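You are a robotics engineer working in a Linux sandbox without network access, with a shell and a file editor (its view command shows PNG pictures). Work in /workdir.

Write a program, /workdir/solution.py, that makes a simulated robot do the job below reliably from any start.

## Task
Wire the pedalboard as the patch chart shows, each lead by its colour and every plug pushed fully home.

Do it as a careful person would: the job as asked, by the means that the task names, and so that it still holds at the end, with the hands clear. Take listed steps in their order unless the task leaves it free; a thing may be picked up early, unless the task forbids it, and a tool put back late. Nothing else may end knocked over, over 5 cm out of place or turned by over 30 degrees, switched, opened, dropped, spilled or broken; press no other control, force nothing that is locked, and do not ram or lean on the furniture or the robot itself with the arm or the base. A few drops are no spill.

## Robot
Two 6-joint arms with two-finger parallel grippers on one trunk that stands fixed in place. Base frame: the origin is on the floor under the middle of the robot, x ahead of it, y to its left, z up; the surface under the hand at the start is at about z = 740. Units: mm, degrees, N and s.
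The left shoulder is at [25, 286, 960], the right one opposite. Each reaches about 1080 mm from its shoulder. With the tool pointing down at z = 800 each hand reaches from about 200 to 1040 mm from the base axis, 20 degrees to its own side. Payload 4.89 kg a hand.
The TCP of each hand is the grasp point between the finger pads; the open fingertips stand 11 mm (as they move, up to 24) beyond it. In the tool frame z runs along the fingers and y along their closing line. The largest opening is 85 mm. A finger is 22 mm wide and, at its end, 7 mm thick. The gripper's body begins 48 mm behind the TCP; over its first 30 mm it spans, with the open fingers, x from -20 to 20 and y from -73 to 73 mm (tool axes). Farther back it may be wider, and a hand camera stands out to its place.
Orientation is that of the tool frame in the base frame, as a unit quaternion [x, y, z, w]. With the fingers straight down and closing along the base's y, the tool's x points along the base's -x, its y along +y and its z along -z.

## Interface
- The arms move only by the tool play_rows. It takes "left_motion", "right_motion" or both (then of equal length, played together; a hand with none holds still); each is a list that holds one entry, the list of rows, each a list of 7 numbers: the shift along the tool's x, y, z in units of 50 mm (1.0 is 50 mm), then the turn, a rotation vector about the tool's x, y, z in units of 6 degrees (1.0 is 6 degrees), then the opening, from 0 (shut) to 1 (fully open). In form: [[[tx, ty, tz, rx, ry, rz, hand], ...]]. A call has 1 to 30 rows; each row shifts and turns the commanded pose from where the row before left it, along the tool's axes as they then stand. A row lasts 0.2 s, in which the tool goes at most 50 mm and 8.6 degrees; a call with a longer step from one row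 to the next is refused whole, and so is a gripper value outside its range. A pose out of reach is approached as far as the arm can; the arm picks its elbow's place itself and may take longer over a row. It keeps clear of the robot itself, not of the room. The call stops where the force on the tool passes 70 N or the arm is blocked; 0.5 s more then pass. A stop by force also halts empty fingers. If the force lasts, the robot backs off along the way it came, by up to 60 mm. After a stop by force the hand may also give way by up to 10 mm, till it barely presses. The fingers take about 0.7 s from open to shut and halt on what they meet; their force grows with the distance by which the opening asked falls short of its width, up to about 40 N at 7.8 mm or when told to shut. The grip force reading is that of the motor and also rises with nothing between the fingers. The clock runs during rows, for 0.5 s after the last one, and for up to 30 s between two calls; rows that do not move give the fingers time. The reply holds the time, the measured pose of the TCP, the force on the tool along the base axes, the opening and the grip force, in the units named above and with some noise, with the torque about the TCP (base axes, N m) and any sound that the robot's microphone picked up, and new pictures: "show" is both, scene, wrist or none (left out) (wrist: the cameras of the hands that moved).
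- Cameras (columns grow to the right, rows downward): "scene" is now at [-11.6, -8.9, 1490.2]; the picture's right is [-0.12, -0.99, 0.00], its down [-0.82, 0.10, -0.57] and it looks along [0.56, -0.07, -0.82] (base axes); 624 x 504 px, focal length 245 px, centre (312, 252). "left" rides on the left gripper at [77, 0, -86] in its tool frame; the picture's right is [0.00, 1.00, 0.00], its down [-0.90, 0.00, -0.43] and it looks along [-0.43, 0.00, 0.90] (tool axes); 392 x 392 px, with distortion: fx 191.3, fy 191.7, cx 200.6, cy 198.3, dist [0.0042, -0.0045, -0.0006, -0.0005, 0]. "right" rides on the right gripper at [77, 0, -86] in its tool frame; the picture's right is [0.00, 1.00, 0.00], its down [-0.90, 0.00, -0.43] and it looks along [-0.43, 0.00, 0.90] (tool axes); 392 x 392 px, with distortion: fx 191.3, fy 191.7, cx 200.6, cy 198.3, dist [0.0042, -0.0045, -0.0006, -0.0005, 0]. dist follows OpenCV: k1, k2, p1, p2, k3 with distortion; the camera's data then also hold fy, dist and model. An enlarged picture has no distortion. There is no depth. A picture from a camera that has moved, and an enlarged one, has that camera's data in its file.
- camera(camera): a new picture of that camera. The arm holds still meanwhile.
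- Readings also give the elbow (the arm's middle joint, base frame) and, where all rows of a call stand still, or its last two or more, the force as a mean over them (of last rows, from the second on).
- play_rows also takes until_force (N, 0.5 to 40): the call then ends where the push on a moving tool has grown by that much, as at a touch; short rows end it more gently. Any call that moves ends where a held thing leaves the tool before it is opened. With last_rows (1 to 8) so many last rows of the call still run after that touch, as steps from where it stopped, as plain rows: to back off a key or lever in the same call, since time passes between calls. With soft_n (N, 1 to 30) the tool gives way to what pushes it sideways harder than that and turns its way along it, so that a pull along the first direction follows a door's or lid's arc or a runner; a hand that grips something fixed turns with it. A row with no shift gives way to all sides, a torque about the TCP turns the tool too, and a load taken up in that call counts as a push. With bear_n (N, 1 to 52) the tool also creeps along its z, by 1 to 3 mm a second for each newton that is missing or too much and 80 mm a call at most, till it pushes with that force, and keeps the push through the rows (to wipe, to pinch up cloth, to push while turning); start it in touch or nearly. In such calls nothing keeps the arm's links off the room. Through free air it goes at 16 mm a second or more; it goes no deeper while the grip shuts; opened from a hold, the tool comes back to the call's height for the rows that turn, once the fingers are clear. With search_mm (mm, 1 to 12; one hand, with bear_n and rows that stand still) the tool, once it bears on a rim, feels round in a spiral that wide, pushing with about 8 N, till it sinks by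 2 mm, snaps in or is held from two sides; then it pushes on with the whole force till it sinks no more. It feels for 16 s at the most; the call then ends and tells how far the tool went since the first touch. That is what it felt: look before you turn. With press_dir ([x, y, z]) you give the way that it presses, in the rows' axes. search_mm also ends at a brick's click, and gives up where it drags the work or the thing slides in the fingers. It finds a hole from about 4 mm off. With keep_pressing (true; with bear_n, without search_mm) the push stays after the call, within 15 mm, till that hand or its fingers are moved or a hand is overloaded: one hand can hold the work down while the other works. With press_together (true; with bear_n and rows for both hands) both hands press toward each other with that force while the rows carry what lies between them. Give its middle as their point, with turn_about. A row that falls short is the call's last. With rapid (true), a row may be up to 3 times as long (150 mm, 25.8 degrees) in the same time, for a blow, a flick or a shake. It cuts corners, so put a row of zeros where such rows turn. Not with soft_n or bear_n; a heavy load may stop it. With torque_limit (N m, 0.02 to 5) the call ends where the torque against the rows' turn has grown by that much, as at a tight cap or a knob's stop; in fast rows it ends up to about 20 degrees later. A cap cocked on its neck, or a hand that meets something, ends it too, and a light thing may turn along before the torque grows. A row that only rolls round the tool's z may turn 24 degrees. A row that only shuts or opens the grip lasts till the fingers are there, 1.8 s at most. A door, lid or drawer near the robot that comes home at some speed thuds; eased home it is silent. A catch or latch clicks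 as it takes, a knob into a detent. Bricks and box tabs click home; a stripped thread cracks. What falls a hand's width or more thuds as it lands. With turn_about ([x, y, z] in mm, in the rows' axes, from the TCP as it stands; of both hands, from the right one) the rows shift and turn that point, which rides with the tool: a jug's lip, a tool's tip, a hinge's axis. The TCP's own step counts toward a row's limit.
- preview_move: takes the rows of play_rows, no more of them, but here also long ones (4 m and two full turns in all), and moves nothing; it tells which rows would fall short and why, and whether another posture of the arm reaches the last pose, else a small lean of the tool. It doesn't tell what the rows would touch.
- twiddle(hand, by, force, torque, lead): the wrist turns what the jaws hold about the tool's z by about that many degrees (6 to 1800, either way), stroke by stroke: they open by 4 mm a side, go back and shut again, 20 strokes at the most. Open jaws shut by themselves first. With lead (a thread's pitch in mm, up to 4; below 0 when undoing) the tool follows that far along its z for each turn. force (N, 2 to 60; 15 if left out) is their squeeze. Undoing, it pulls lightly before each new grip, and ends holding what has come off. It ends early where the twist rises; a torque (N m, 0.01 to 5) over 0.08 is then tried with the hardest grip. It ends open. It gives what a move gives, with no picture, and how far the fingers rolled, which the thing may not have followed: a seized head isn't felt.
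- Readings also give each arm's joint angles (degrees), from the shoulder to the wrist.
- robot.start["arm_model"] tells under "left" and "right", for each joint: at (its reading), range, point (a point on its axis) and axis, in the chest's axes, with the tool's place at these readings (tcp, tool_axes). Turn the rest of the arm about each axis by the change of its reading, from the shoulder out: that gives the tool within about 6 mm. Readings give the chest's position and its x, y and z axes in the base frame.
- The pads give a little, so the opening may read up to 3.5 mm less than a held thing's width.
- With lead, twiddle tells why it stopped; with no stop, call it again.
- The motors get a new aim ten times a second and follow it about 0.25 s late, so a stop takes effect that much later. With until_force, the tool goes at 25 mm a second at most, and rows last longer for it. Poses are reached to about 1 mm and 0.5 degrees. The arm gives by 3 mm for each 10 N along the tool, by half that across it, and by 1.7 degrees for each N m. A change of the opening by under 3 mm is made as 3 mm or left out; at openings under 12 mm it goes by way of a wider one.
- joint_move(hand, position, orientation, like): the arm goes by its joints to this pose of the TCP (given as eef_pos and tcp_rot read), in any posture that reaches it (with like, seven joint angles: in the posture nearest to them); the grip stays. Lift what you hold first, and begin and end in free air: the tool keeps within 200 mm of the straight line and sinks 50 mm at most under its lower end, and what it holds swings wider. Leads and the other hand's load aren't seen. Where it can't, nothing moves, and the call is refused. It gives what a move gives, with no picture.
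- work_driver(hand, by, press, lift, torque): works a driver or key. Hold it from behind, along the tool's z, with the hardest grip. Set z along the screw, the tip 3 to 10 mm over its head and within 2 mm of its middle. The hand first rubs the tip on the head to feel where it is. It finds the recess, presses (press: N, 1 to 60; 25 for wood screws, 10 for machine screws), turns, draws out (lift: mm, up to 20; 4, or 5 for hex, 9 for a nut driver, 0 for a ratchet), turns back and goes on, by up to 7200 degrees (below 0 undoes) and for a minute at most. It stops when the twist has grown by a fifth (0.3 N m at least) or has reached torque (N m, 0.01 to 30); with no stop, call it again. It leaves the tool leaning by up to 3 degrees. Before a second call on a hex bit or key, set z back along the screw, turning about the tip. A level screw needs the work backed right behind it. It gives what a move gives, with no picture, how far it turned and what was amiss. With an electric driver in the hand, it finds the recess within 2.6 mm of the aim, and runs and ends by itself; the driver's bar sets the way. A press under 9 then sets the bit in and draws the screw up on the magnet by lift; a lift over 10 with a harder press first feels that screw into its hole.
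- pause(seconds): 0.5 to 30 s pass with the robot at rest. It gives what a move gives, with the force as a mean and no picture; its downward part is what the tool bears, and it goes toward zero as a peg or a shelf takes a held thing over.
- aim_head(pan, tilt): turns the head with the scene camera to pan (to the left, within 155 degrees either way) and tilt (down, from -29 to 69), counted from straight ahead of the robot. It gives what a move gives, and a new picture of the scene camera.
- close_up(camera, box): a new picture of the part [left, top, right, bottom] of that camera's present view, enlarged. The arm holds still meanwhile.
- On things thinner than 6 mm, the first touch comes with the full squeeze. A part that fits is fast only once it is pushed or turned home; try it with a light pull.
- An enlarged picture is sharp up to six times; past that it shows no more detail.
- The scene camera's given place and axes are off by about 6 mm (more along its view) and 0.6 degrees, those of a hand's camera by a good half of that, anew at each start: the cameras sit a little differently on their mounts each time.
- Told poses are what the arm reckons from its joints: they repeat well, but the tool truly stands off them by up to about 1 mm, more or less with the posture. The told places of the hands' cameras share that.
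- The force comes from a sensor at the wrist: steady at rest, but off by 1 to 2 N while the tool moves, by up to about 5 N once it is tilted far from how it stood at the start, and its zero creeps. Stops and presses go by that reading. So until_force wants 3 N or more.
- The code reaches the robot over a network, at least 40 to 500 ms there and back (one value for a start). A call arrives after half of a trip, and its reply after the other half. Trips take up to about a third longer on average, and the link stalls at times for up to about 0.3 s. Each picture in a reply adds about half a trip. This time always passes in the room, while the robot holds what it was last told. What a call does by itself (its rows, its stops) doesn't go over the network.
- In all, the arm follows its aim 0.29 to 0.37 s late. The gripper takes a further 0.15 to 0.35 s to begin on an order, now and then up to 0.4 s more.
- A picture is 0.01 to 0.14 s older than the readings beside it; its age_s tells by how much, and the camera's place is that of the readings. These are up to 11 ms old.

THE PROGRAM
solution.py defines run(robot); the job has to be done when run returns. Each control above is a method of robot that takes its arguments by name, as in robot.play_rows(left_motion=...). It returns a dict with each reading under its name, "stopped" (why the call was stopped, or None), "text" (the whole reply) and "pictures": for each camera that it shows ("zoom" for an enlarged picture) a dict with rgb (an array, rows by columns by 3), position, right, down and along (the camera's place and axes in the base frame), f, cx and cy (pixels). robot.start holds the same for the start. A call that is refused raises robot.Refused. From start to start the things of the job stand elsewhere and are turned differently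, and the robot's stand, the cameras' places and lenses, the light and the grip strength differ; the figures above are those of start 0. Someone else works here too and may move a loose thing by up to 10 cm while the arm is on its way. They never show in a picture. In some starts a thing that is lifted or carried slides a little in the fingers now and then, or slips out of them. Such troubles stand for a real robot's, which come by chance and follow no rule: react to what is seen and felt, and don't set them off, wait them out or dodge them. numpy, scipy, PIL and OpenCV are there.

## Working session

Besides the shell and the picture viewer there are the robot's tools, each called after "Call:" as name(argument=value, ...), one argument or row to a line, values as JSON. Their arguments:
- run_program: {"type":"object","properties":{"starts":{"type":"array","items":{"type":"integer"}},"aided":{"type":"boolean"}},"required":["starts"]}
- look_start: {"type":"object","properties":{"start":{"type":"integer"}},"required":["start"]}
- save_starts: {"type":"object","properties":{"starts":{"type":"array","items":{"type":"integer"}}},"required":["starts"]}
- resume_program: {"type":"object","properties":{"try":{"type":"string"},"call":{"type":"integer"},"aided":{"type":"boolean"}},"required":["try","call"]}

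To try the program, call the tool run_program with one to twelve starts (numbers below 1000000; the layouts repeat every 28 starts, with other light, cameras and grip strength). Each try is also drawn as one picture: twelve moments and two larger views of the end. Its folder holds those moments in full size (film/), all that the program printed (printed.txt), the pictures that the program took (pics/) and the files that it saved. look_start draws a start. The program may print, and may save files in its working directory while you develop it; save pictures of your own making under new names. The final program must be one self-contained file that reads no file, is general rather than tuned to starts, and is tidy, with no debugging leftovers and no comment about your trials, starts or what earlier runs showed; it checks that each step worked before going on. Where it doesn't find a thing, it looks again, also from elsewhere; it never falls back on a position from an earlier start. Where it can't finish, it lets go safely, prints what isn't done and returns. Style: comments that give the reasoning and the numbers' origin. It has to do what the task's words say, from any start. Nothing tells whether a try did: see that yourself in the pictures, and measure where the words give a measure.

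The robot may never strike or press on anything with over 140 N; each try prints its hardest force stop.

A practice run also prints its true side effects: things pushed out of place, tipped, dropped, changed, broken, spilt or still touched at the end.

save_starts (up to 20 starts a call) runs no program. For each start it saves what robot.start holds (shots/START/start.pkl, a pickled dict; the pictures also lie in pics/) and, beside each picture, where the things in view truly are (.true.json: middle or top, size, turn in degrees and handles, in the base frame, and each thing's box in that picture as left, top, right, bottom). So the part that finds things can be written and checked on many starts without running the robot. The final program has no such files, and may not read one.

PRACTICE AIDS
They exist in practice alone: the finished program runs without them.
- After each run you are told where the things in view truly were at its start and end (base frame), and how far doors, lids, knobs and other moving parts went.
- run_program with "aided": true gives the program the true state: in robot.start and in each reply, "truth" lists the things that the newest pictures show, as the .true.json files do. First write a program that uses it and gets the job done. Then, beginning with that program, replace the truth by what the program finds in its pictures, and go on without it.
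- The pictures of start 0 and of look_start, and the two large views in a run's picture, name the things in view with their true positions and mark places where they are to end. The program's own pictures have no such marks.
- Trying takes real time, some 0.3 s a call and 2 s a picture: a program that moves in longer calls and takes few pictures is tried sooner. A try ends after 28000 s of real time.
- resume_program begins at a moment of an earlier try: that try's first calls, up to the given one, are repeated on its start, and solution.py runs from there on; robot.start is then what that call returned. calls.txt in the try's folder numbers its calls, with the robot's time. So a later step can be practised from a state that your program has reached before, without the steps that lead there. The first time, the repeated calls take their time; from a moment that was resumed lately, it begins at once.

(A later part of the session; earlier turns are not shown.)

View /workdir/dev/ov0.png

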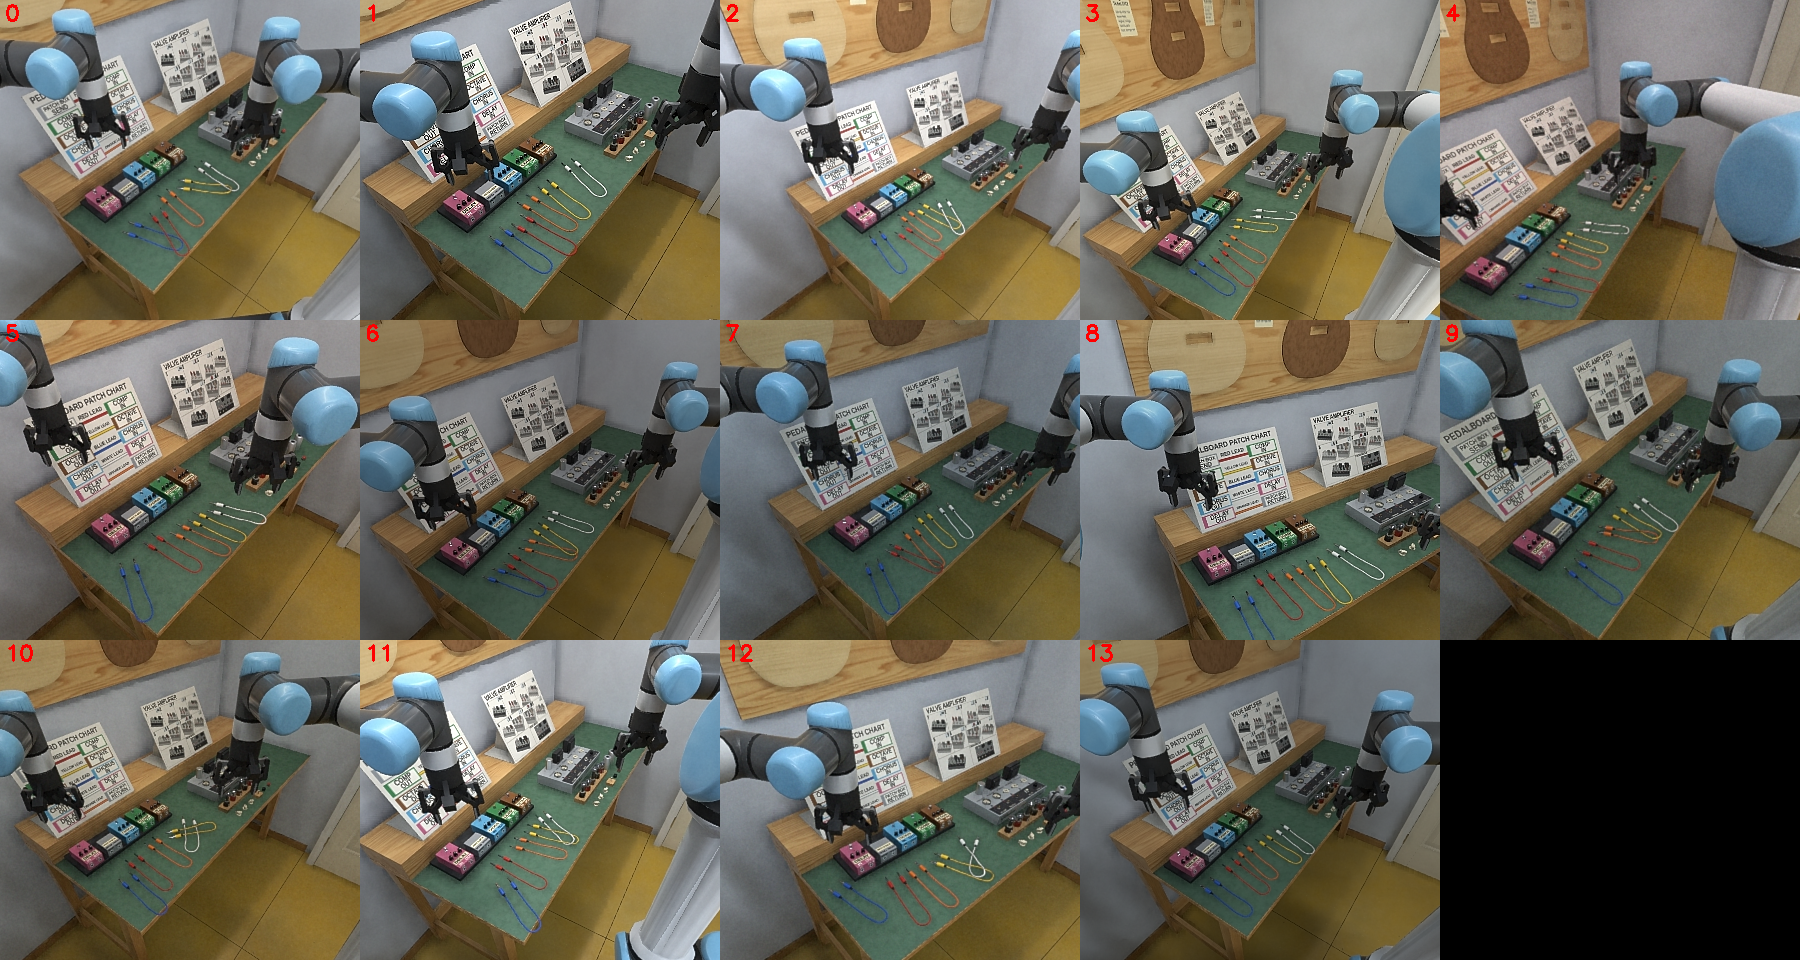

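View /workdir/dev/ov1.png

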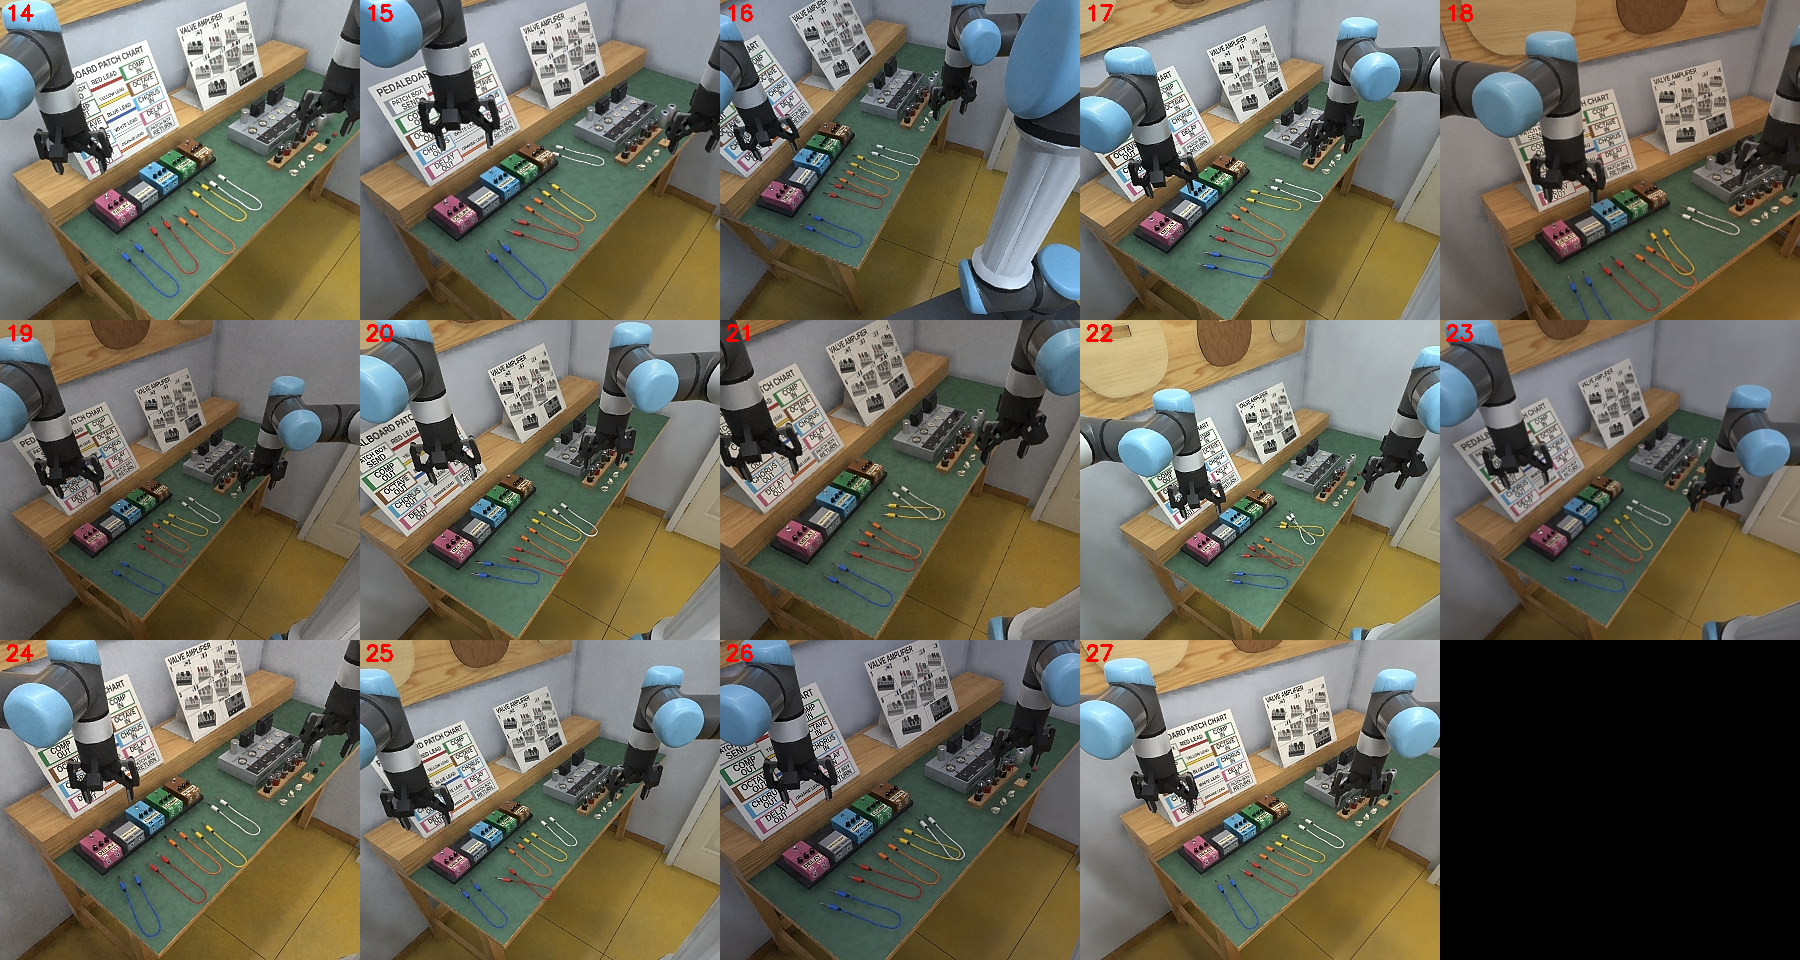

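```bash
cd /workdir; cat shots/2/pics/000_scene.true.json | head -c 600; echo; ls shots/2/pics; cat > dev/lib0.py <<'E'
import numpy as np, cv2, pickle
from scipy.spatial.transform import Rotation as Rot

def pose(rd, hand):
    return np.array(rd[hand+'_eef_pos'],float), Rot.from_quat(rd[hand+'_tcp_rot']).as_matrix()

def rows_to(p0,R0,p1,R1,grip,step=45.,turn=8.,nmin=1):
    rv=Rot.from_matrix(R0.T@R1).as_rotvec()
    n=int(max(nmin,np.ceil(np.linalg.norm(p1-p0)/step),np.ceil(np.degrees(np.linalg.norm(rv))/turn)))
    rows=[];R=R0.copy()
    for i in range(n):
        d=R.T@(p1-p0)/n
        rows.append([*(d/50),*(np.degrees(rv/n)/6),grip])
        R=R@Rot.from_rotvec(rv/n).as_matrix()
    return [[float(v) for v in r] for r in rows]

def frame(z,x):
    z=np.array(z,float);z/=np.linalg.norm(z);x=np.array(x,float);x-=z*(x@z);x/=np.linalg.norm(x)
    return np.column_stack([x,np.cross(z,x),z])

class Bot:
    def __init__(s,robot): s.r=robot; s.rd=robot.start; s.grip={'left':1.,'right':1.}; s.n=0
    def pose(s,h): return pose(s.rd,h)
    def move(s,h,p,R=None,grip=None,step=45.,turn=8.,**kw):
        p0,R0=s.pose(h)
        if R is None: R=R0
        if grip is not None: s.grip[h]=grip
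        rows=rows_to(p0,R0,np.array(p,float),R,s.grip[h],step,turn)
        while rows:
            s.rd=s.r.play_rows(**{h+'_motion':[rows[:30]]},**kw); rows=rows[30:]
            if s.rd['stopped']: print('STOP',s.rd['stopped']); break
        q,Q=s.pose(h)
        print(h,'err',(q-p).round(1),np.degrees(Rot.from_matrix(Q@R.T).as_rotvec()).round(2),'F',s.rd[h+'_wrist_force'],'t',s.rd['t'],'J',s.rd[h+'_joint angles'])
        return s.rd
    def save(s,name,pic):
        pickle.dump((pic,{k:v for k,v in s.rd.items() if k!='pictures'}),open(name+'.pkl','wb')); return pic
    def cam(s,c,name):
        r=s.r.camera(camera=c); return s.save(name,r['pictures'][c])
    def zoom(s,c,box,name):
        r=s.r.close_up(camera=c,box=[int(b) for b in box]); return s.save(name,r['pictures']['zoom'])
E
cat dev/lib0.py > solution.py; cat >> solution.py <<'E'
def run(robot):
    b=Bot(robot)
    c=np.array([788.,84,740]); a=np.radians(-46); u=np.array([np.cos(a),np.sin(a),0]); v=np.array([-np.sin(a),np.cos(a),0]); w=np.array([0,0,1.])
    b.move('left',[450,400,1050])
    b.move('right',[450,-400,1050])
    r=robot.aim_head(pan=5,tilt=38); print(r['text'])
    p=b.zoom('scene',[210,120,410,320],'s1'); print({k:(x if k!='rgb' else x.shape) for k,x in p.items()})
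    b.zoom('scene',[230,120,340,230],'s2')
    R=frame(-w,-v)
    b.move('left',c-v*200+w*200,R)
    print(b.rd['text'])
    b.cam('left','l1')
    p=b.zoom('left',[98,98,294,294],'l2');print({k:(x if k!='rgb' else x.shape) for k,x in p.items()})
    b.move('left',c-v*130+w*70-u*100,R)
    b.cam('left','l3')
    b.zoom('left',[98,140,294,336],'l4')
    b.move('left',c-v*130+w*70-u*0,R)
    b.cam('left','l5')
    b.zoom('left',[98,140,294,336],'l6')
E
```

```text
{"time_s": 0.0, "things": [{"name": "red patch lead", "centre": [580.0, -97.0, 743.0], "corners": [[619.0, -14.0, 747.0], [519.0, -138.0, 742.0], [549.0, -162.0, 742.0], [656.0, -45.0, 747.0]], "top_z": 747.0, "box": [316, 253, 354, 280]}, {"name": "red patch plug", "centre": [639.0, 9.0, 747.0], "size": [14.0, 14.0, 66.0], "yaw": -40.0, "tilt": 90, "foot_top_z": [740.0, 754.0], "box": [304, 252, 316, 260]}, {"name": "red patch plug", "centre": [676.0, -22.0, 747.0], "size": [14.0, 14.0, 66.0], "yaw": -40.0, "tilt": 90, "foot_top_z": [740.0, 754.0], "box": [312, 245, 324, 253]}, {"name": "yell
000_left.json
000_left.png
000_left.true.json
000_right.json
000_right.png
000_right.true.json
000_scene.json
000_scene.png
000_scene.true.json
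```

Call:
run_program(
  starts=[0],
  aided=true,
)

```text
start 0: the program ran to its end; ended at 13 s after 14 calls; force stops 0; side effects: none; picture: runs/004_start0/film.png
truly, at the start (base frame, mm): red patch lead middle [476.0, -45.0, 745.0]; red patch plug middle [574.0, 25.0, 747.0], turned -61.0 degrees; red patch plug middle [594.0, -15.0, 747.0], turned -66.0 degrees; yellow patch lead middle [712.0, -229.0, 745.0]; yellow patch plug middle [718.0, -108.0, 747.0], turned -12.0 degrees; yellow patch plug middle [764.0, -120.0, 747.0], turned -16.0 degrees; blue patch lead middle [475.0, -1.0, 743.0]; blue patch plug middle [508.0, 116.0, 747.0], turned -27.0 degrees; blue patch plug middle [551.0, 94.0, 747.0], turned -27.0 degrees; white patch lead middle [756.0, -285.0, 744.0]; white patch plug middle [830.0, -191.0, 747.0], turned -51.0 degrees; white patch plug middle [864.0, -226.0, 747.0], turned -50.0 degrees; orange patch lead middle [589.0, -105.0, 743.0]; orange patch plug middle [669.0, -14.0, 747.0], turned -53.0 degrees; orange patch plug middle [698.0, -53.0, 747.0], turned -53.0 degrees; pedalboard middle [788.0, 84.0, 780.0], turned -46.0 degrees
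truly, at the end (base frame, mm): red patch lead middle [476.0, -45.0, 745.0]; red patch plug middle [574.0, 25.0, 747.0], turned -61.0 degrees; red patch plug middle [594.0, -15.0, 747.0], turned -66.0 degrees; yellow patch lead middle [712.0, -229.0, 745.0]; yellow patch plug middle [718.0, -108.0, 747.0], turned -12.0 degrees; yellow patch plug middle [764.0, -120.0, 747.0], turned -16.0 degrees; blue patch lead middle [475.0, -1.0, 743.0]; blue patch plug middle [508.0, 116.0, 747.0], turned -27.0 degrees; blue patch plug middle [551.0, 94.0, 747.0], turned -27.0 degrees; white patch lead middle [756.0, -285.0, 744.0]; white patch plug middle [830.0, -191.0, 747.0], turned -51.0 degrees; white patch plug middle [864.0, -226.0, 747.0], turned -50.0 degrees; orange patch lead middle [589.0, -105.0, 743.0]; orange patch plug middle [669.0, -14.0, 747.0], turned -53.0 degrees; orange patch plug middle [698.0, -53.0, 747.0], turned -53.0 degrees; pedalboard middle [788.0, 84.0, 780.0], turned -46.0 degrees
17.3]
right err [ 0.7  0.  -0.2] [ 0.11 -0.23 -0.  ] F [0.2, 0.4, 0.3] t 4.2 J [-17.2, -16.1, 0.0, 117.4, 101.4, 89.8, -17.4]
t: 5.5
left_eef_pos: [449.0, 399.5, 1049.8]
left_tcp_rot: [0.0, 1.0, 0.0, 0.001]
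left_wrist_force: [0.4, -0.2, 0.3]
left_moment: [0.05, 0.04, 0.01]
left_finger_gap: 85.2
left_grasp_force: 0.1
left_joint angles: [-17.1, -16.3, 0.0, 117.5, 101.3, 90.0, -17.2]
left_elbow: [-51.8, 378.0, 1368.0]
right_eef_pos: [450.6, -400.0, 1050.0]
right_tcp_rot: [-0.001, 1.0, 0.0, 0.0]
right_wrist_force: [0.1, 0.4, 0.2]
right_moment: [-0.04, 0.03, 0.0]
right_finger_gap: 85.2
right_grasp_force: 0.1
right_joint angles: [-17.1, -16.0, 0.0, 117.3, 101.3, 90.0, -17.3]
right_elbow: [-49.9, -378.9, 1369.0]
chest position: [0.1, 0.0, 959.9]
chest axes: [[1.0, 0.0, 0.0], [0.0, 1.0, 0.0], [0.0, 0.0, 1.0]]
head pan, tilt: [5.0, 38.1]
{'position': array([   4.5,    7.8, 1515.5]), 'right': array([ 0.0864, -0.9963,  0.    ]), 'down': array([-0.6146, -0.0533, -0.7871]), 'along': array([ 0.7841,  0.068 , -0.6169]), 'f': 617.8, 'cx': 317.0, 'cy': 332.6, 'age_s': 0.11, 'rgb': (504, 624, 3)}
left err [ 0.6  0.1 -0.2] [0.11 0.04 0.05] F [-0.3, 0.3, 0.0] t 9.3 J [28.9, 38.6, 0.0, 67.7, 106.2, 90.2, 72.9]
t: 9.3
left_eef_pos: [644.7, -54.8, 939.8]
left_tcp_rot: [-0.375, 0.927, 0.001, 0.0]
left_wrist_force: [-0.3, 0.3, 0.0]
left_moment: [-0.04, -0.08, 0.01]
left_finger_gap: 85.2
left_grasp_force: 0.1
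left_joint angles: [28.9, 38.6, 0.0, 67.7, 106.2, 90.2, 72.9]
left_elbow: [289.1, 286.0, 1292.1]
right_eef_pos: [450.5, -400.3, 1049.9]
right_tcp_rot: [-0.001, 1.0, 0.0, 0.0]
right_wrist_force: [0.2, 0.1, 0.0]
right_moment: [-0.01, 0.03, 0.0]
right_finger_gap: 85.2
right_grasp_force: 0.1
right_joint angles: [-17.1, -16.0, 0.0, 117.3, 101.3, 90.0, -17.3]
right_elbow: [-50.1, -378.9, 1368.1]
left joints allow a turn about the tool's z of: [240.0, -100.0]
chest position: [0.1, -0.1, 959.9]
chest axes: [[1.0, -0.0002, 0.0], [0.0002, 1.0, 0.0001], [0.0, -0.0001, 1.0]]
head pan, tilt: [5.0, 38.1]
{'position': array([ 588.7, -108. , 1027.1]), 'right': array([-6.962e-01,  7.178e-01, -5.000e-04]), 'down': array([0.6479, 0.6287, 0.4302]), 'along': array([ 0.3092,  0.2992, -0.9027]), 'f': 382.8, 'cx': 205.0, 'cy': 200.2, 'age_s': 0.093, 'rgb': (392, 392, 3)}
left err [-0.  -0.  -0.5] [-0.11 -0.04  0.05] F [0.6, -0.2, 0.6] t 11.3 J [20.5, 36.3, 0.0, 93.5, 130.0, 89.9, 64.6]
left err [-0.1  0.4  0. ] [ 0.15 -0.06  0.05] F [0.2, 0.1, 0.2] t 13.1 J [23.8, 47.4, 0.0, 72.6, 119.9, 90.1, 67.9]
```

```bash
cd /workdir; ls -R runs/004_start0; cat runs/004_start0/calls.txt; cat > dev/tile.py <<'E'
import sys, cv2, numpy as np
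# usage: tile.py out cols scale files...
out=sys.argv[1]; cols=int(sys.argv[2]); size=int(sys.argv[3]); ims=[]
for f in sys.argv[4:]:
    im=cv2.imread(f); k=size/max(im.shape[:2]); im=cv2.resize(im,None,fx=k,fy=k,interpolation=cv2.INTER_CUBIC if k>1 else cv2.INTER_AREA)
    c=np.zeros((size,size,3),np.uint8); c[:im.shape[0],:im.shape[1]]=im[:size,:size]
    cv2.putText(c,f.split('/')[-1][:-4],(3,14),0,0.45,(0,255,255),1); ims.append(c)
while len(ims)%cols: ims.append(np.zeros_like(ims[0]))
cv2.imwrite(out,np.vstack([np.hstack(ims[i:i+cols]) for i in range(0,len(ims),cols)]))
E
python3 dev/tile.py dev/t.png 3 620 runs/004_start0/pics/*.png
```

```text
runs/004_start0:
calls.txt
film
film.png
l1.pkl
l2.pkl
l3.pkl
l4.pkl
l5.pkl
l6.pkl
pics
printed.txt
s1.pkl
s2.pkl
solution.py

runs/004_start0/film:
00_0s.png
01_0s.png
02_6s.png
03_6s.png
04_6s.png
05_6s.png
06_11s.png
07_11s.png
08_11s.png
09_11s.png
10_13s.png
11_13s.png

runs/004_start0/pics:
000_left.json
000_left.png
000_right.json
000_right.png
000_scene.json
000_scene.png
003_scene.json
003_scene.png
004_zoom.json
004_zoom.png
005_zoom.json
005_zoom.png
007_left.json
007_left.png
008_zoom.json
008_zoom.png
011_left.json
011_left.png
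012_zoom.json
012_zoom.png
014_left.json
014_left.png
015_zoom.json
015_zoom.png
1 2.4 s play_rows
2 4.2 s play_rows
3 5.5 s aim_head
4 5.8 s close_up
5 6.0 s close_up
6 9.3 s play_rows
7 9.4 s camera
8 9.6 s close_up
9 11.3 s play_rows
10 11.4 s camera
11 11.6 s close_up
12 13.1 s play_rows
13 13.2 s camera
14 13.4 s close_up
```

View /workdir/dev/t.png

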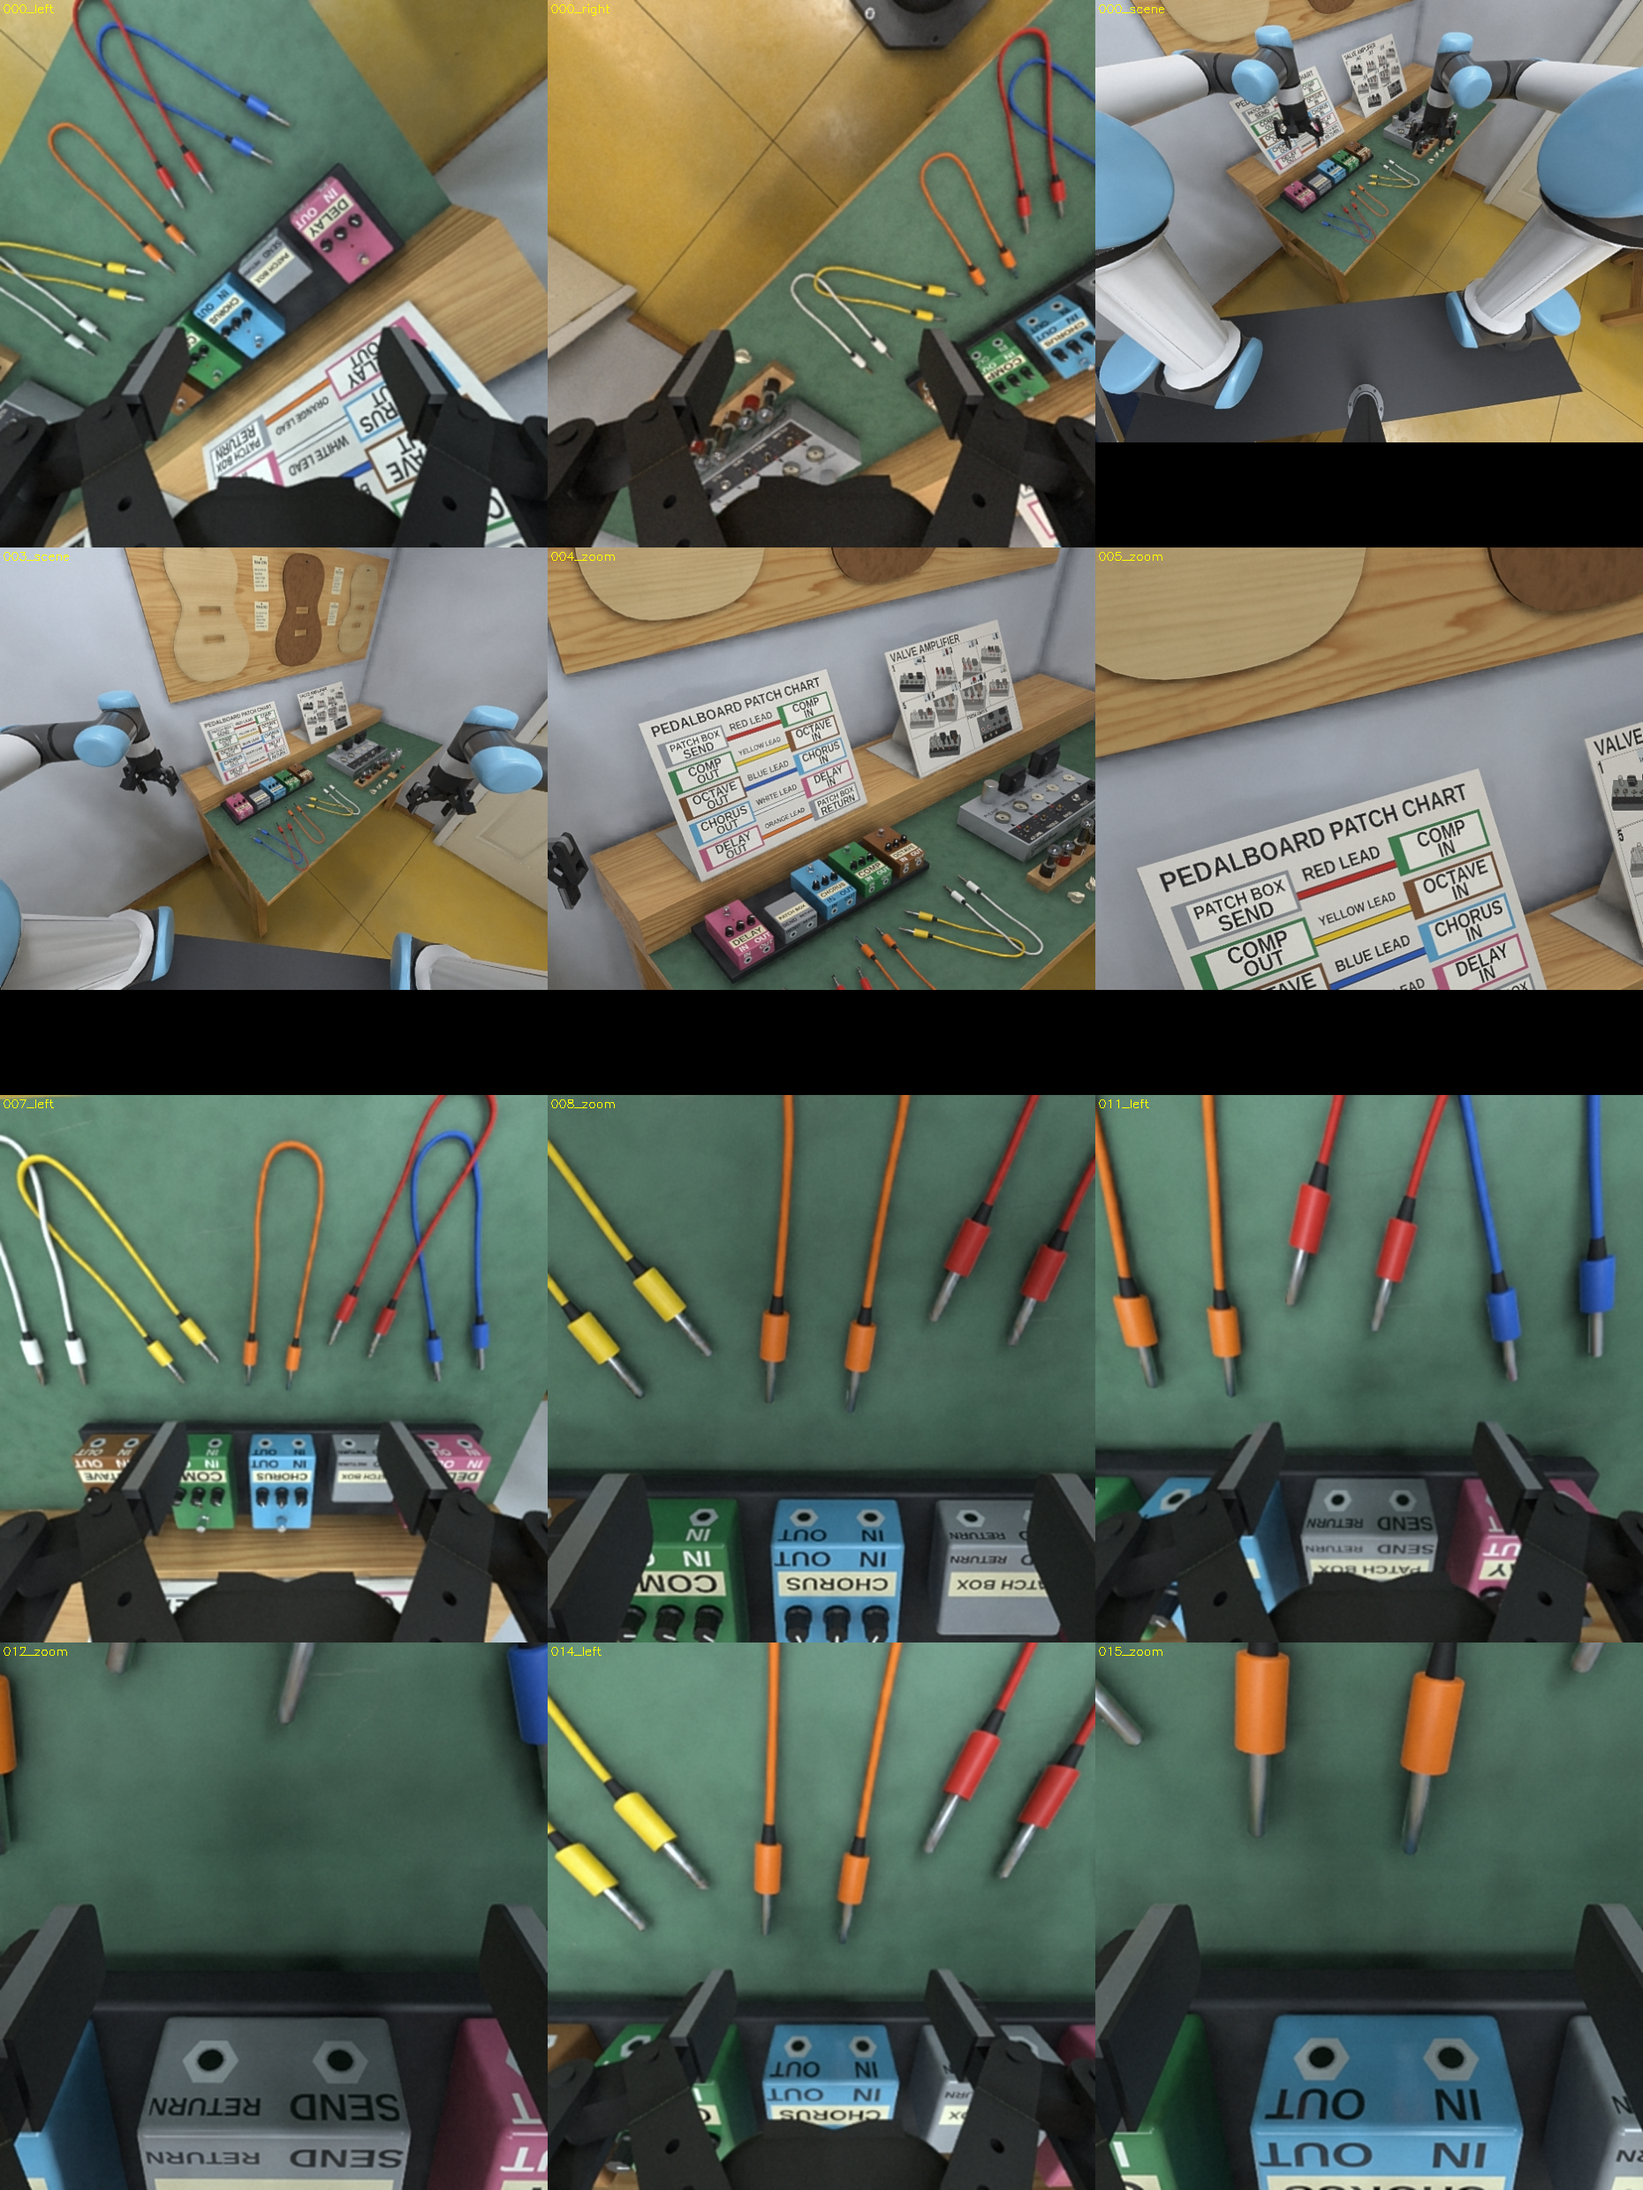

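```bash
cd /workdir; cat dev/lib0.py > solution.py; cat >> solution.py <<'E'
def run(robot):
    b=Bot(robot)
    c=np.array([788.,84,740]); a=np.radians(-46); u=np.array([np.cos(a),np.sin(a),0]); v=np.array([-np.sin(a),np.cos(a),0]); w=np.array([0,0,1.])
    b.move('left',[450,500,1050])
    h='right'
    R=frame(-w,-v)
    b.move(h,c-v*200+w*200,R,grip=0.0)
    print(b.rd['text'])
    k=0
    for uu,vv,ww,yaw,tilt in [(0,-200,200,0,0),(-140,-200,110,0,25),(0,-200,110,0,25),(140,-200,110,0,25),(0,-200,100,30,15),(0,-200,100,-30,15),(0,-170,60,0,0),(-150,-170,60,0,0),(150,-170,60,0,0),(0,-170,70,0,45)]:
        Q=Rot.from_rotvec(w*np.radians(yaw)).as_matrix()@Rot.from_rotvec(u*np.radians(tilt)).as_matrix()@R
        b.move(h,c+u*uu+v*vv+w*ww,Q,grip=1.0)
        b.zoom(h,[68,90,332,354],f'z{k}'); k+=1
    b.move(h,c-v*200+w*100,R,grip=0.16)
    for i in range(4):
        b.rd=robot.play_rows(right_motion=[[[0,0,0,0,0,0,0.16]]*2]); print(b.rd['right_eef_pos'],b.rd['right_tcp_rot'],b.rd['right_finger_gap'])
    for i in range(6):
        b.rd=robot.play_rows(right_motion=[[[0,0.01,0,0,0,0,0.16]]]); print(b.rd['right_eef_pos'],b.rd['right_tcp_rot'],b.rd['right_finger_gap'])
    b.zoom(h,[130,220,270,360],'f0')
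    b.move(h,c-v*280+u*150+w*40,R,grip=0.16)
    p=b.pose(h)[0]
    b.move(h,p-w*30,until_force=4)
    print(b.rd['text'])
    b.move(h,p)
E
```

```text
(no output)
```

Call:
run_program(
  starts=[0],
  aided=true,
)

```text
start 0: the program ran to its end; ended at 43 s after 37 calls; force stops 0; side effects: none; picture: runs/005_start0/film.png
truly, at the start (base frame, mm): red patch lead middle [476.0, -45.0, 745.0]; red patch plug middle [574.0, 25.0, 747.0], turned -61.0 degrees; red patch plug middle [594.0, -15.0, 747.0], turned -66.0 degrees; yellow patch lead middle [712.0, -229.0, 745.0]; yellow patch plug middle [718.0, -108.0, 747.0], turned -12.0 degrees; yellow patch plug middle [764.0, -120.0, 747.0], turned -16.0 degrees; blue patch lead middle [475.0, -1.0, 743.0]; blue patch plug middle [508.0, 116.0, 747.0], turned -27.0 degrees; blue patch plug middle [551.0, 94.0, 747.0], turned -27.0 degrees; white patch lead middle [756.0, -285.0, 744.0]; white patch plug middle [830.0, -191.0, 747.0], turned -51.0 degrees; white patch plug middle [864.0, -226.0, 747.0], turned -50.0 degrees; orange patch lead middle [589.0, -105.0, 743.0]; orange patch plug middle [669.0, -14.0, 747.0], turned -53.0 degrees; orange patch plug middle [698.0, -53.0, 747.0], turned -53.0 degrees; pedalboard middle [788.0, 84.0, 780.0], turned -46.0 degrees
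truly, at the end (base frame, mm): red patch lead middle [476.0, -45.0, 745.0]; red patch plug middle [574.0, 25.0, 747.0], turned -61.0 degrees; red patch plug middle [594.0, -15.0, 747.0], turned -66.0 degrees; yellow patch lead middle [712.0, -229.0, 745.0]; yellow patch plug middle [717.0, -108.0, 747.0], turned -12.0 degrees; yellow patch plug middle [764.0, -120.0, 747.0], turned -16.0 degrees; blue patch lead middle [475.0, -1.0, 743.0]; blue patch plug middle [508.0, 116.0, 747.0], turned -27.0 degrees; blue patch plug middle [551.0, 94.0, 747.0], turned -27.0 degrees; white patch lead middle [756.0, -285.0, 744.0]; white patch plug middle [830.0, -191.0, 747.0], turned -51.0 degrees; white patch plug middle [864.0, -226.0, 747.0], turned -50.0 degrees; orange patch lead middle [589.0, -105.0, 743.0]; orange patch plug middle [669.0, -14.0, 747.0], turned -53.0 degrees; orange patch plug middle [698.0, -53.0, 747.0], turned -53.0 degrees; power valve middle [899.0, -388.0, 790.0], turned -60.0 degrees
ght err [ 1.1 -0.1 -1. ] [-0.06 -0.15 -0.21] F [0.3, 0.5, 0.6] t 20.6 J [33.6, 41.3, 0.0, 86.3, 127.6, 90.2, -10.2]
right err [-0.4  0.6  0. ] [ 0.04 -0.11 -0.1 ] F [-0.1, 0.7, 0.3] t 23.0 J [11.3, 47.8, 0.0, 73.4, 121.3, 89.9, -32.6]
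right err [-0.7 -0.4  1. ] [-0.23 -0.03  0.17] F [-0.5, 0.9, 1.5] t 25.2 J [14.9, 43.1, 0.0, 111.4, 195.6, 69.9, -21.8]
right err [ 0.5 -0.2 -0.5] [ 0.26 -0.02  0.16] F [0.2, 0.1, -0.2] t 27.4 J [20.6, 36.3, 0.0, 88.1, 124.5, 89.7, -23.5]
[644.8, -55.3, 839.4] [-0.376, 0.927, 0.002, 0.001] 14.0
[644.8, -55.3, 839.4] [-0.376, 0.927, 0.002, 0.001] 14.0
[644.8, -55.3, 839.4] [-0.376, 0.927, 0.002, 0.001] 14.0
[644.8, -55.3, 839.4] [-0.376, 0.927, 0.002, 0.001] 14.0
[643.8, -54.4, 839.4] [-0.375, 0.927, 0.002, 0.001] 14.0
[643.8, -54.4, 839.3] [-0.376, 0.927, 0.002, 0.001] 14.0
[643.8, -54.4, 839.3] [-0.376, 0.927, 0.002, 0.001] 14.0
[642.9, -53.2, 839.4] [-0.375, 0.927, 0.002, 0.001] 14.0
[642.9, -53.3, 839.3] [-0.376, 0.927, 0.002, 0.001] 14.0
[641.9, -53.1, 839.1] [-0.376, 0.927, 0.002, 0.001] 14.0
right err [0.  0.1 0.4] [ 0.06  0.15 -0.31] F [-0.3, -0.2, 0.3] t 40.4 J [6.0, 38.6, 0.0, 94.9, 133.3, 89.9, -37.6]
STOP stopped in row 1 (right hand): the force on the tool changed by as much as was asked; the commanded pose now lies on the row's line, as far along as the tool got
right err [ 0.5 -0.2 18.1] [-0.11 -0.04  0.  ] F [-0.5, 0.4, 2.8] t 42.0 J [6.0, 39.7, 0.0, 95.1, 134.7, 90.0, -37.7]
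t: 42.0
left_eef_pos: [448.8, 500.1, 1049.8]
left_tcp_rot: [0.001, 1.0, 0.0, 0.001]
left_wrist_force: [0.0, 0.0, -0.1]
left_moment: [0.0, -0.02, 0.01]
left_finger_gap: 85.2
left_grasp_force: 0.1
left_joint angles: [-31.4, -15.1, 0.0, 116.7, 101.7, 90.0, -31.4]
left_elbow: [-30.8, 356.0, 1370.0]
right_eef_pos: [691.3, -218.5, 768.5]
right_tcp_rot: [-0.372, 0.928, 0.0, -0.001]
right_wrist_force: [-0.5, 0.4, 2.8]
right_moment: [-0.05, 0.0, 0.01]
right_finger_gap: 14.0
right_grasp_force: 0.3
right_joint angles: [6.0, 39.7, 0.0, 95.1, 134.7, 90.0, -37.7]
right_elbow: [329.1, -385.0, 1287.0]
right joints allow a turn about the tool's z of: [210.0, -130.0]
chest position: [0.1, 0.0, 959.9]
chest axes: [[1.0, 0.0, 0.0], [0.0, 1.0, 0.0], [0.0, 0.0, 1.0]]
head pan, tilt: [-6.8, 55.4]
stopped in row 1 (right hand): the force on the tool changed by as much as was asked; the commanded pose now lies on the row's line, as far along as the tool got
right err [-1.   0.  -0.7] [0. 0. 0.] F [0.0, 0.2, 0.0] t 43.1 J [6.1, 38.5, 0.0, 95.1, 133.5, 90.0, -37.6]
```

```bash
cd /workdir; d=$(ls -d runs/* | tail -1); echo $d; cat $d/printed.txt | grep -v -e ^left -e chest; python3 dev/tile.py dev/t.png 4 392 $d/pics/*zoom.png
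```

```text
runs/005_start0
right err [-0.5 -0.2 -0.9] [-0.19  0.17  0.05] F [-0.2, 0.2, 0.2] t 5.0 J [20.8, 30.0, 0.0, 81.9, 111.7, 90.1, -23.2]
t: 5.0
right_eef_pos: [643.6, -55.1, 939.1]
right_tcp_rot: [-0.375, 0.927, -0.001, -0.002]
right_wrist_force: [-0.2, 0.2, 0.2]
right_moment: [-0.04, -0.03, 0.01]
right_finger_gap: 0.0
right_grasp_force: 32.4
right_joint angles: [20.8, 30.0, 0.0, 81.9, 111.7, 90.1, -23.2]
right_elbow: [256.3, -337.9, 1328.2]
right joints allow a turn about the tool's z of: [190.0, -150.0]
head pan, tilt: [-6.8, 55.4]
right err [ 0.4 -0.3  0.4] [-0.17 -0.19  0.05] F [-0.1, 0.0, 0.2] t 6.8 J [20.8, 29.9, 0.0, 82.0, 112.0, 90.2, -23.3]
right err [ 0.2 -0.1  1.4] [ 0.19 -0.09 -0.16] F [-0.4, 0.3, 0.9] t 8.6 J [30.1, 29.8, 0.0, 110.1, 164.5, 84.1, -12.5]
right err [-0.   0.7 -0.9] [ 0.34  0.09 -0.  ] F [-0.6, 0.0, 0.8] t 10.4 J [16.8, 31.3, 0.0, 107.1, 161.1, 78.6, -24.9]
right err [-0.2 -0.2 -0.1] [-0.3   0.1  -0.04] F [-0.2, 0.7, 0.6] t 12.2 J [5.6, 35.4, 0.0, 98.2, 153.4, 75.0, -35.8]
right err [-0.4  0.1  1. ] [ 0.15 -0.15  0.17] F [0.3, 0.6, 1.0] t 14.1 J [16.2, 33.2, 0.0, 97.6, 139.1, 77.2, -57.0]
right err [-0.1  0.2 -0.2] [-0.1  -0.06  0.01] F [-0.9, -0.2, 0.4] t 16.8 J [21.6, 33.2, 0.0, 100.0, 148.0, 92.1, 7.3]
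right err [0.1 0.4 0.2] [-0.02  0.36  0.05] F [-0.2, -0.3, 0.4] t 18.8 J [21.7, 42.8, 0.0, 82.9, 125.4, 89.9, -22.3]
right err [ 1.1 -0.1 -1. ] [-0.06 -0.15 -0.21] F [0.3, 0.5, 0.6] t 20.6 J [33.6, 41.3, 0.0, 86.3, 127.6, 90.2, -10.2]
right err [-0.4  0.6  0. ] [ 0.04 -0.11 -0.1 ] F [-0.1, 0.7, 0.3] t 23.0 J [11.3, 47.8, 0.0, 73.4, 121.3, 89.9, -32.6]
right err [-0.7 -0.4  1. ] [-0.23 -0.03  0.17] F [-0.5, 0.9, 1.5] t 25.2 J [14.9, 43.1, 0.0, 111.4, 195.6, 69.9, -21.8]
right err [ 0.5 -0.2 -0.5] [ 0.26 -0.02  0.16] F [0.2, 0.1, -0.2] t 27.4 J [20.6, 36.3, 0.0, 88.1, 124.5, 89.7, -23.5]
[644.8, -55.3, 839.4] [-0.376, 0.927, 0.002, 0.001] 14.0
[644.8, -55.3, 839.4] [-0.376, 0.927, 0.002, 0.001] 14.0
[644.8, -55.3, 839.4] [-0.376, 0.927, 0.002, 0.001] 14.0
[644.8, -55.3, 839.4] [-0.376, 0.927, 0.002, 0.001] 14.0
[643.8, -54.4, 839.4] [-0.375, 0.927, 0.002, 0.001] 14.0
[643.8, -54.4, 839.3] [-0.376, 0.927, 0.002, 0.001] 14.0
[643.8, -54.4, 839.3] [-0.376, 0.927, 0.002, 0.001] 14.0
[642.9, -53.2, 839.4] [-0.375, 0.927, 0.002, 0.001] 14.0
[642.9, -53.3, 839.3] [-0.376, 0.927, 0.002, 0.001] 14.0
[641.9, -53.1, 839.1] [-0.376, 0.927, 0.002, 0.001] 14.0
right err [0.  0.1 0.4] [ 0.06  0.15 -0.31] F [-0.3, -0.2, 0.3] t 40.4 J [6.0, 38.6, 0.0, 94.9, 133.3, 89.9, -37.6]
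STOP stopped in row 1 (right hand): the force on the tool changed by as much as was asked; the commanded pose now lies on the row's line, as far along as the tool got
right err [ 0.5 -0.2 18.1] [-0.11 -0.04  0.  ] F [-0.5, 0.4, 2.8] t 42.0 J [6.0, 39.7, 0.0, 95.1, 134.7, 90.0, -37.7]
t: 42.0
right_eef_pos: [691.3, -218.5, 768.5]
right_tcp_rot: [-0.372, 0.928, 0.0, -0.001]
right_wrist_force: [-0.5, 0.4, 2.8]
right_moment: [-0.05, 0.0, 0.01]
right_finger_gap: 14.0
right_grasp_force: 0.3
right_joint angles: [6.0, 39.7, 0.0, 95.1, 134.7, 90.0, -37.7]
right_elbow: [329.1, -385.0, 1287.0]
right joints allow a turn about the tool's z of: [210.0, -130.0]
head pan, tilt: [-6.8, 55.4]
stopped in row 1 (right hand): the force on the tool changed by as much as was asked; the commanded pose now lies on the row's line, as far along as the tool got
right err [-1.   0.  -0.7] [0. 0. 0.] F [0.0, 0.2, 0.0] t 43.1 J [6.1, 38.5, 0.0, 95.1, 133.5, 90.0, -37.6]
```

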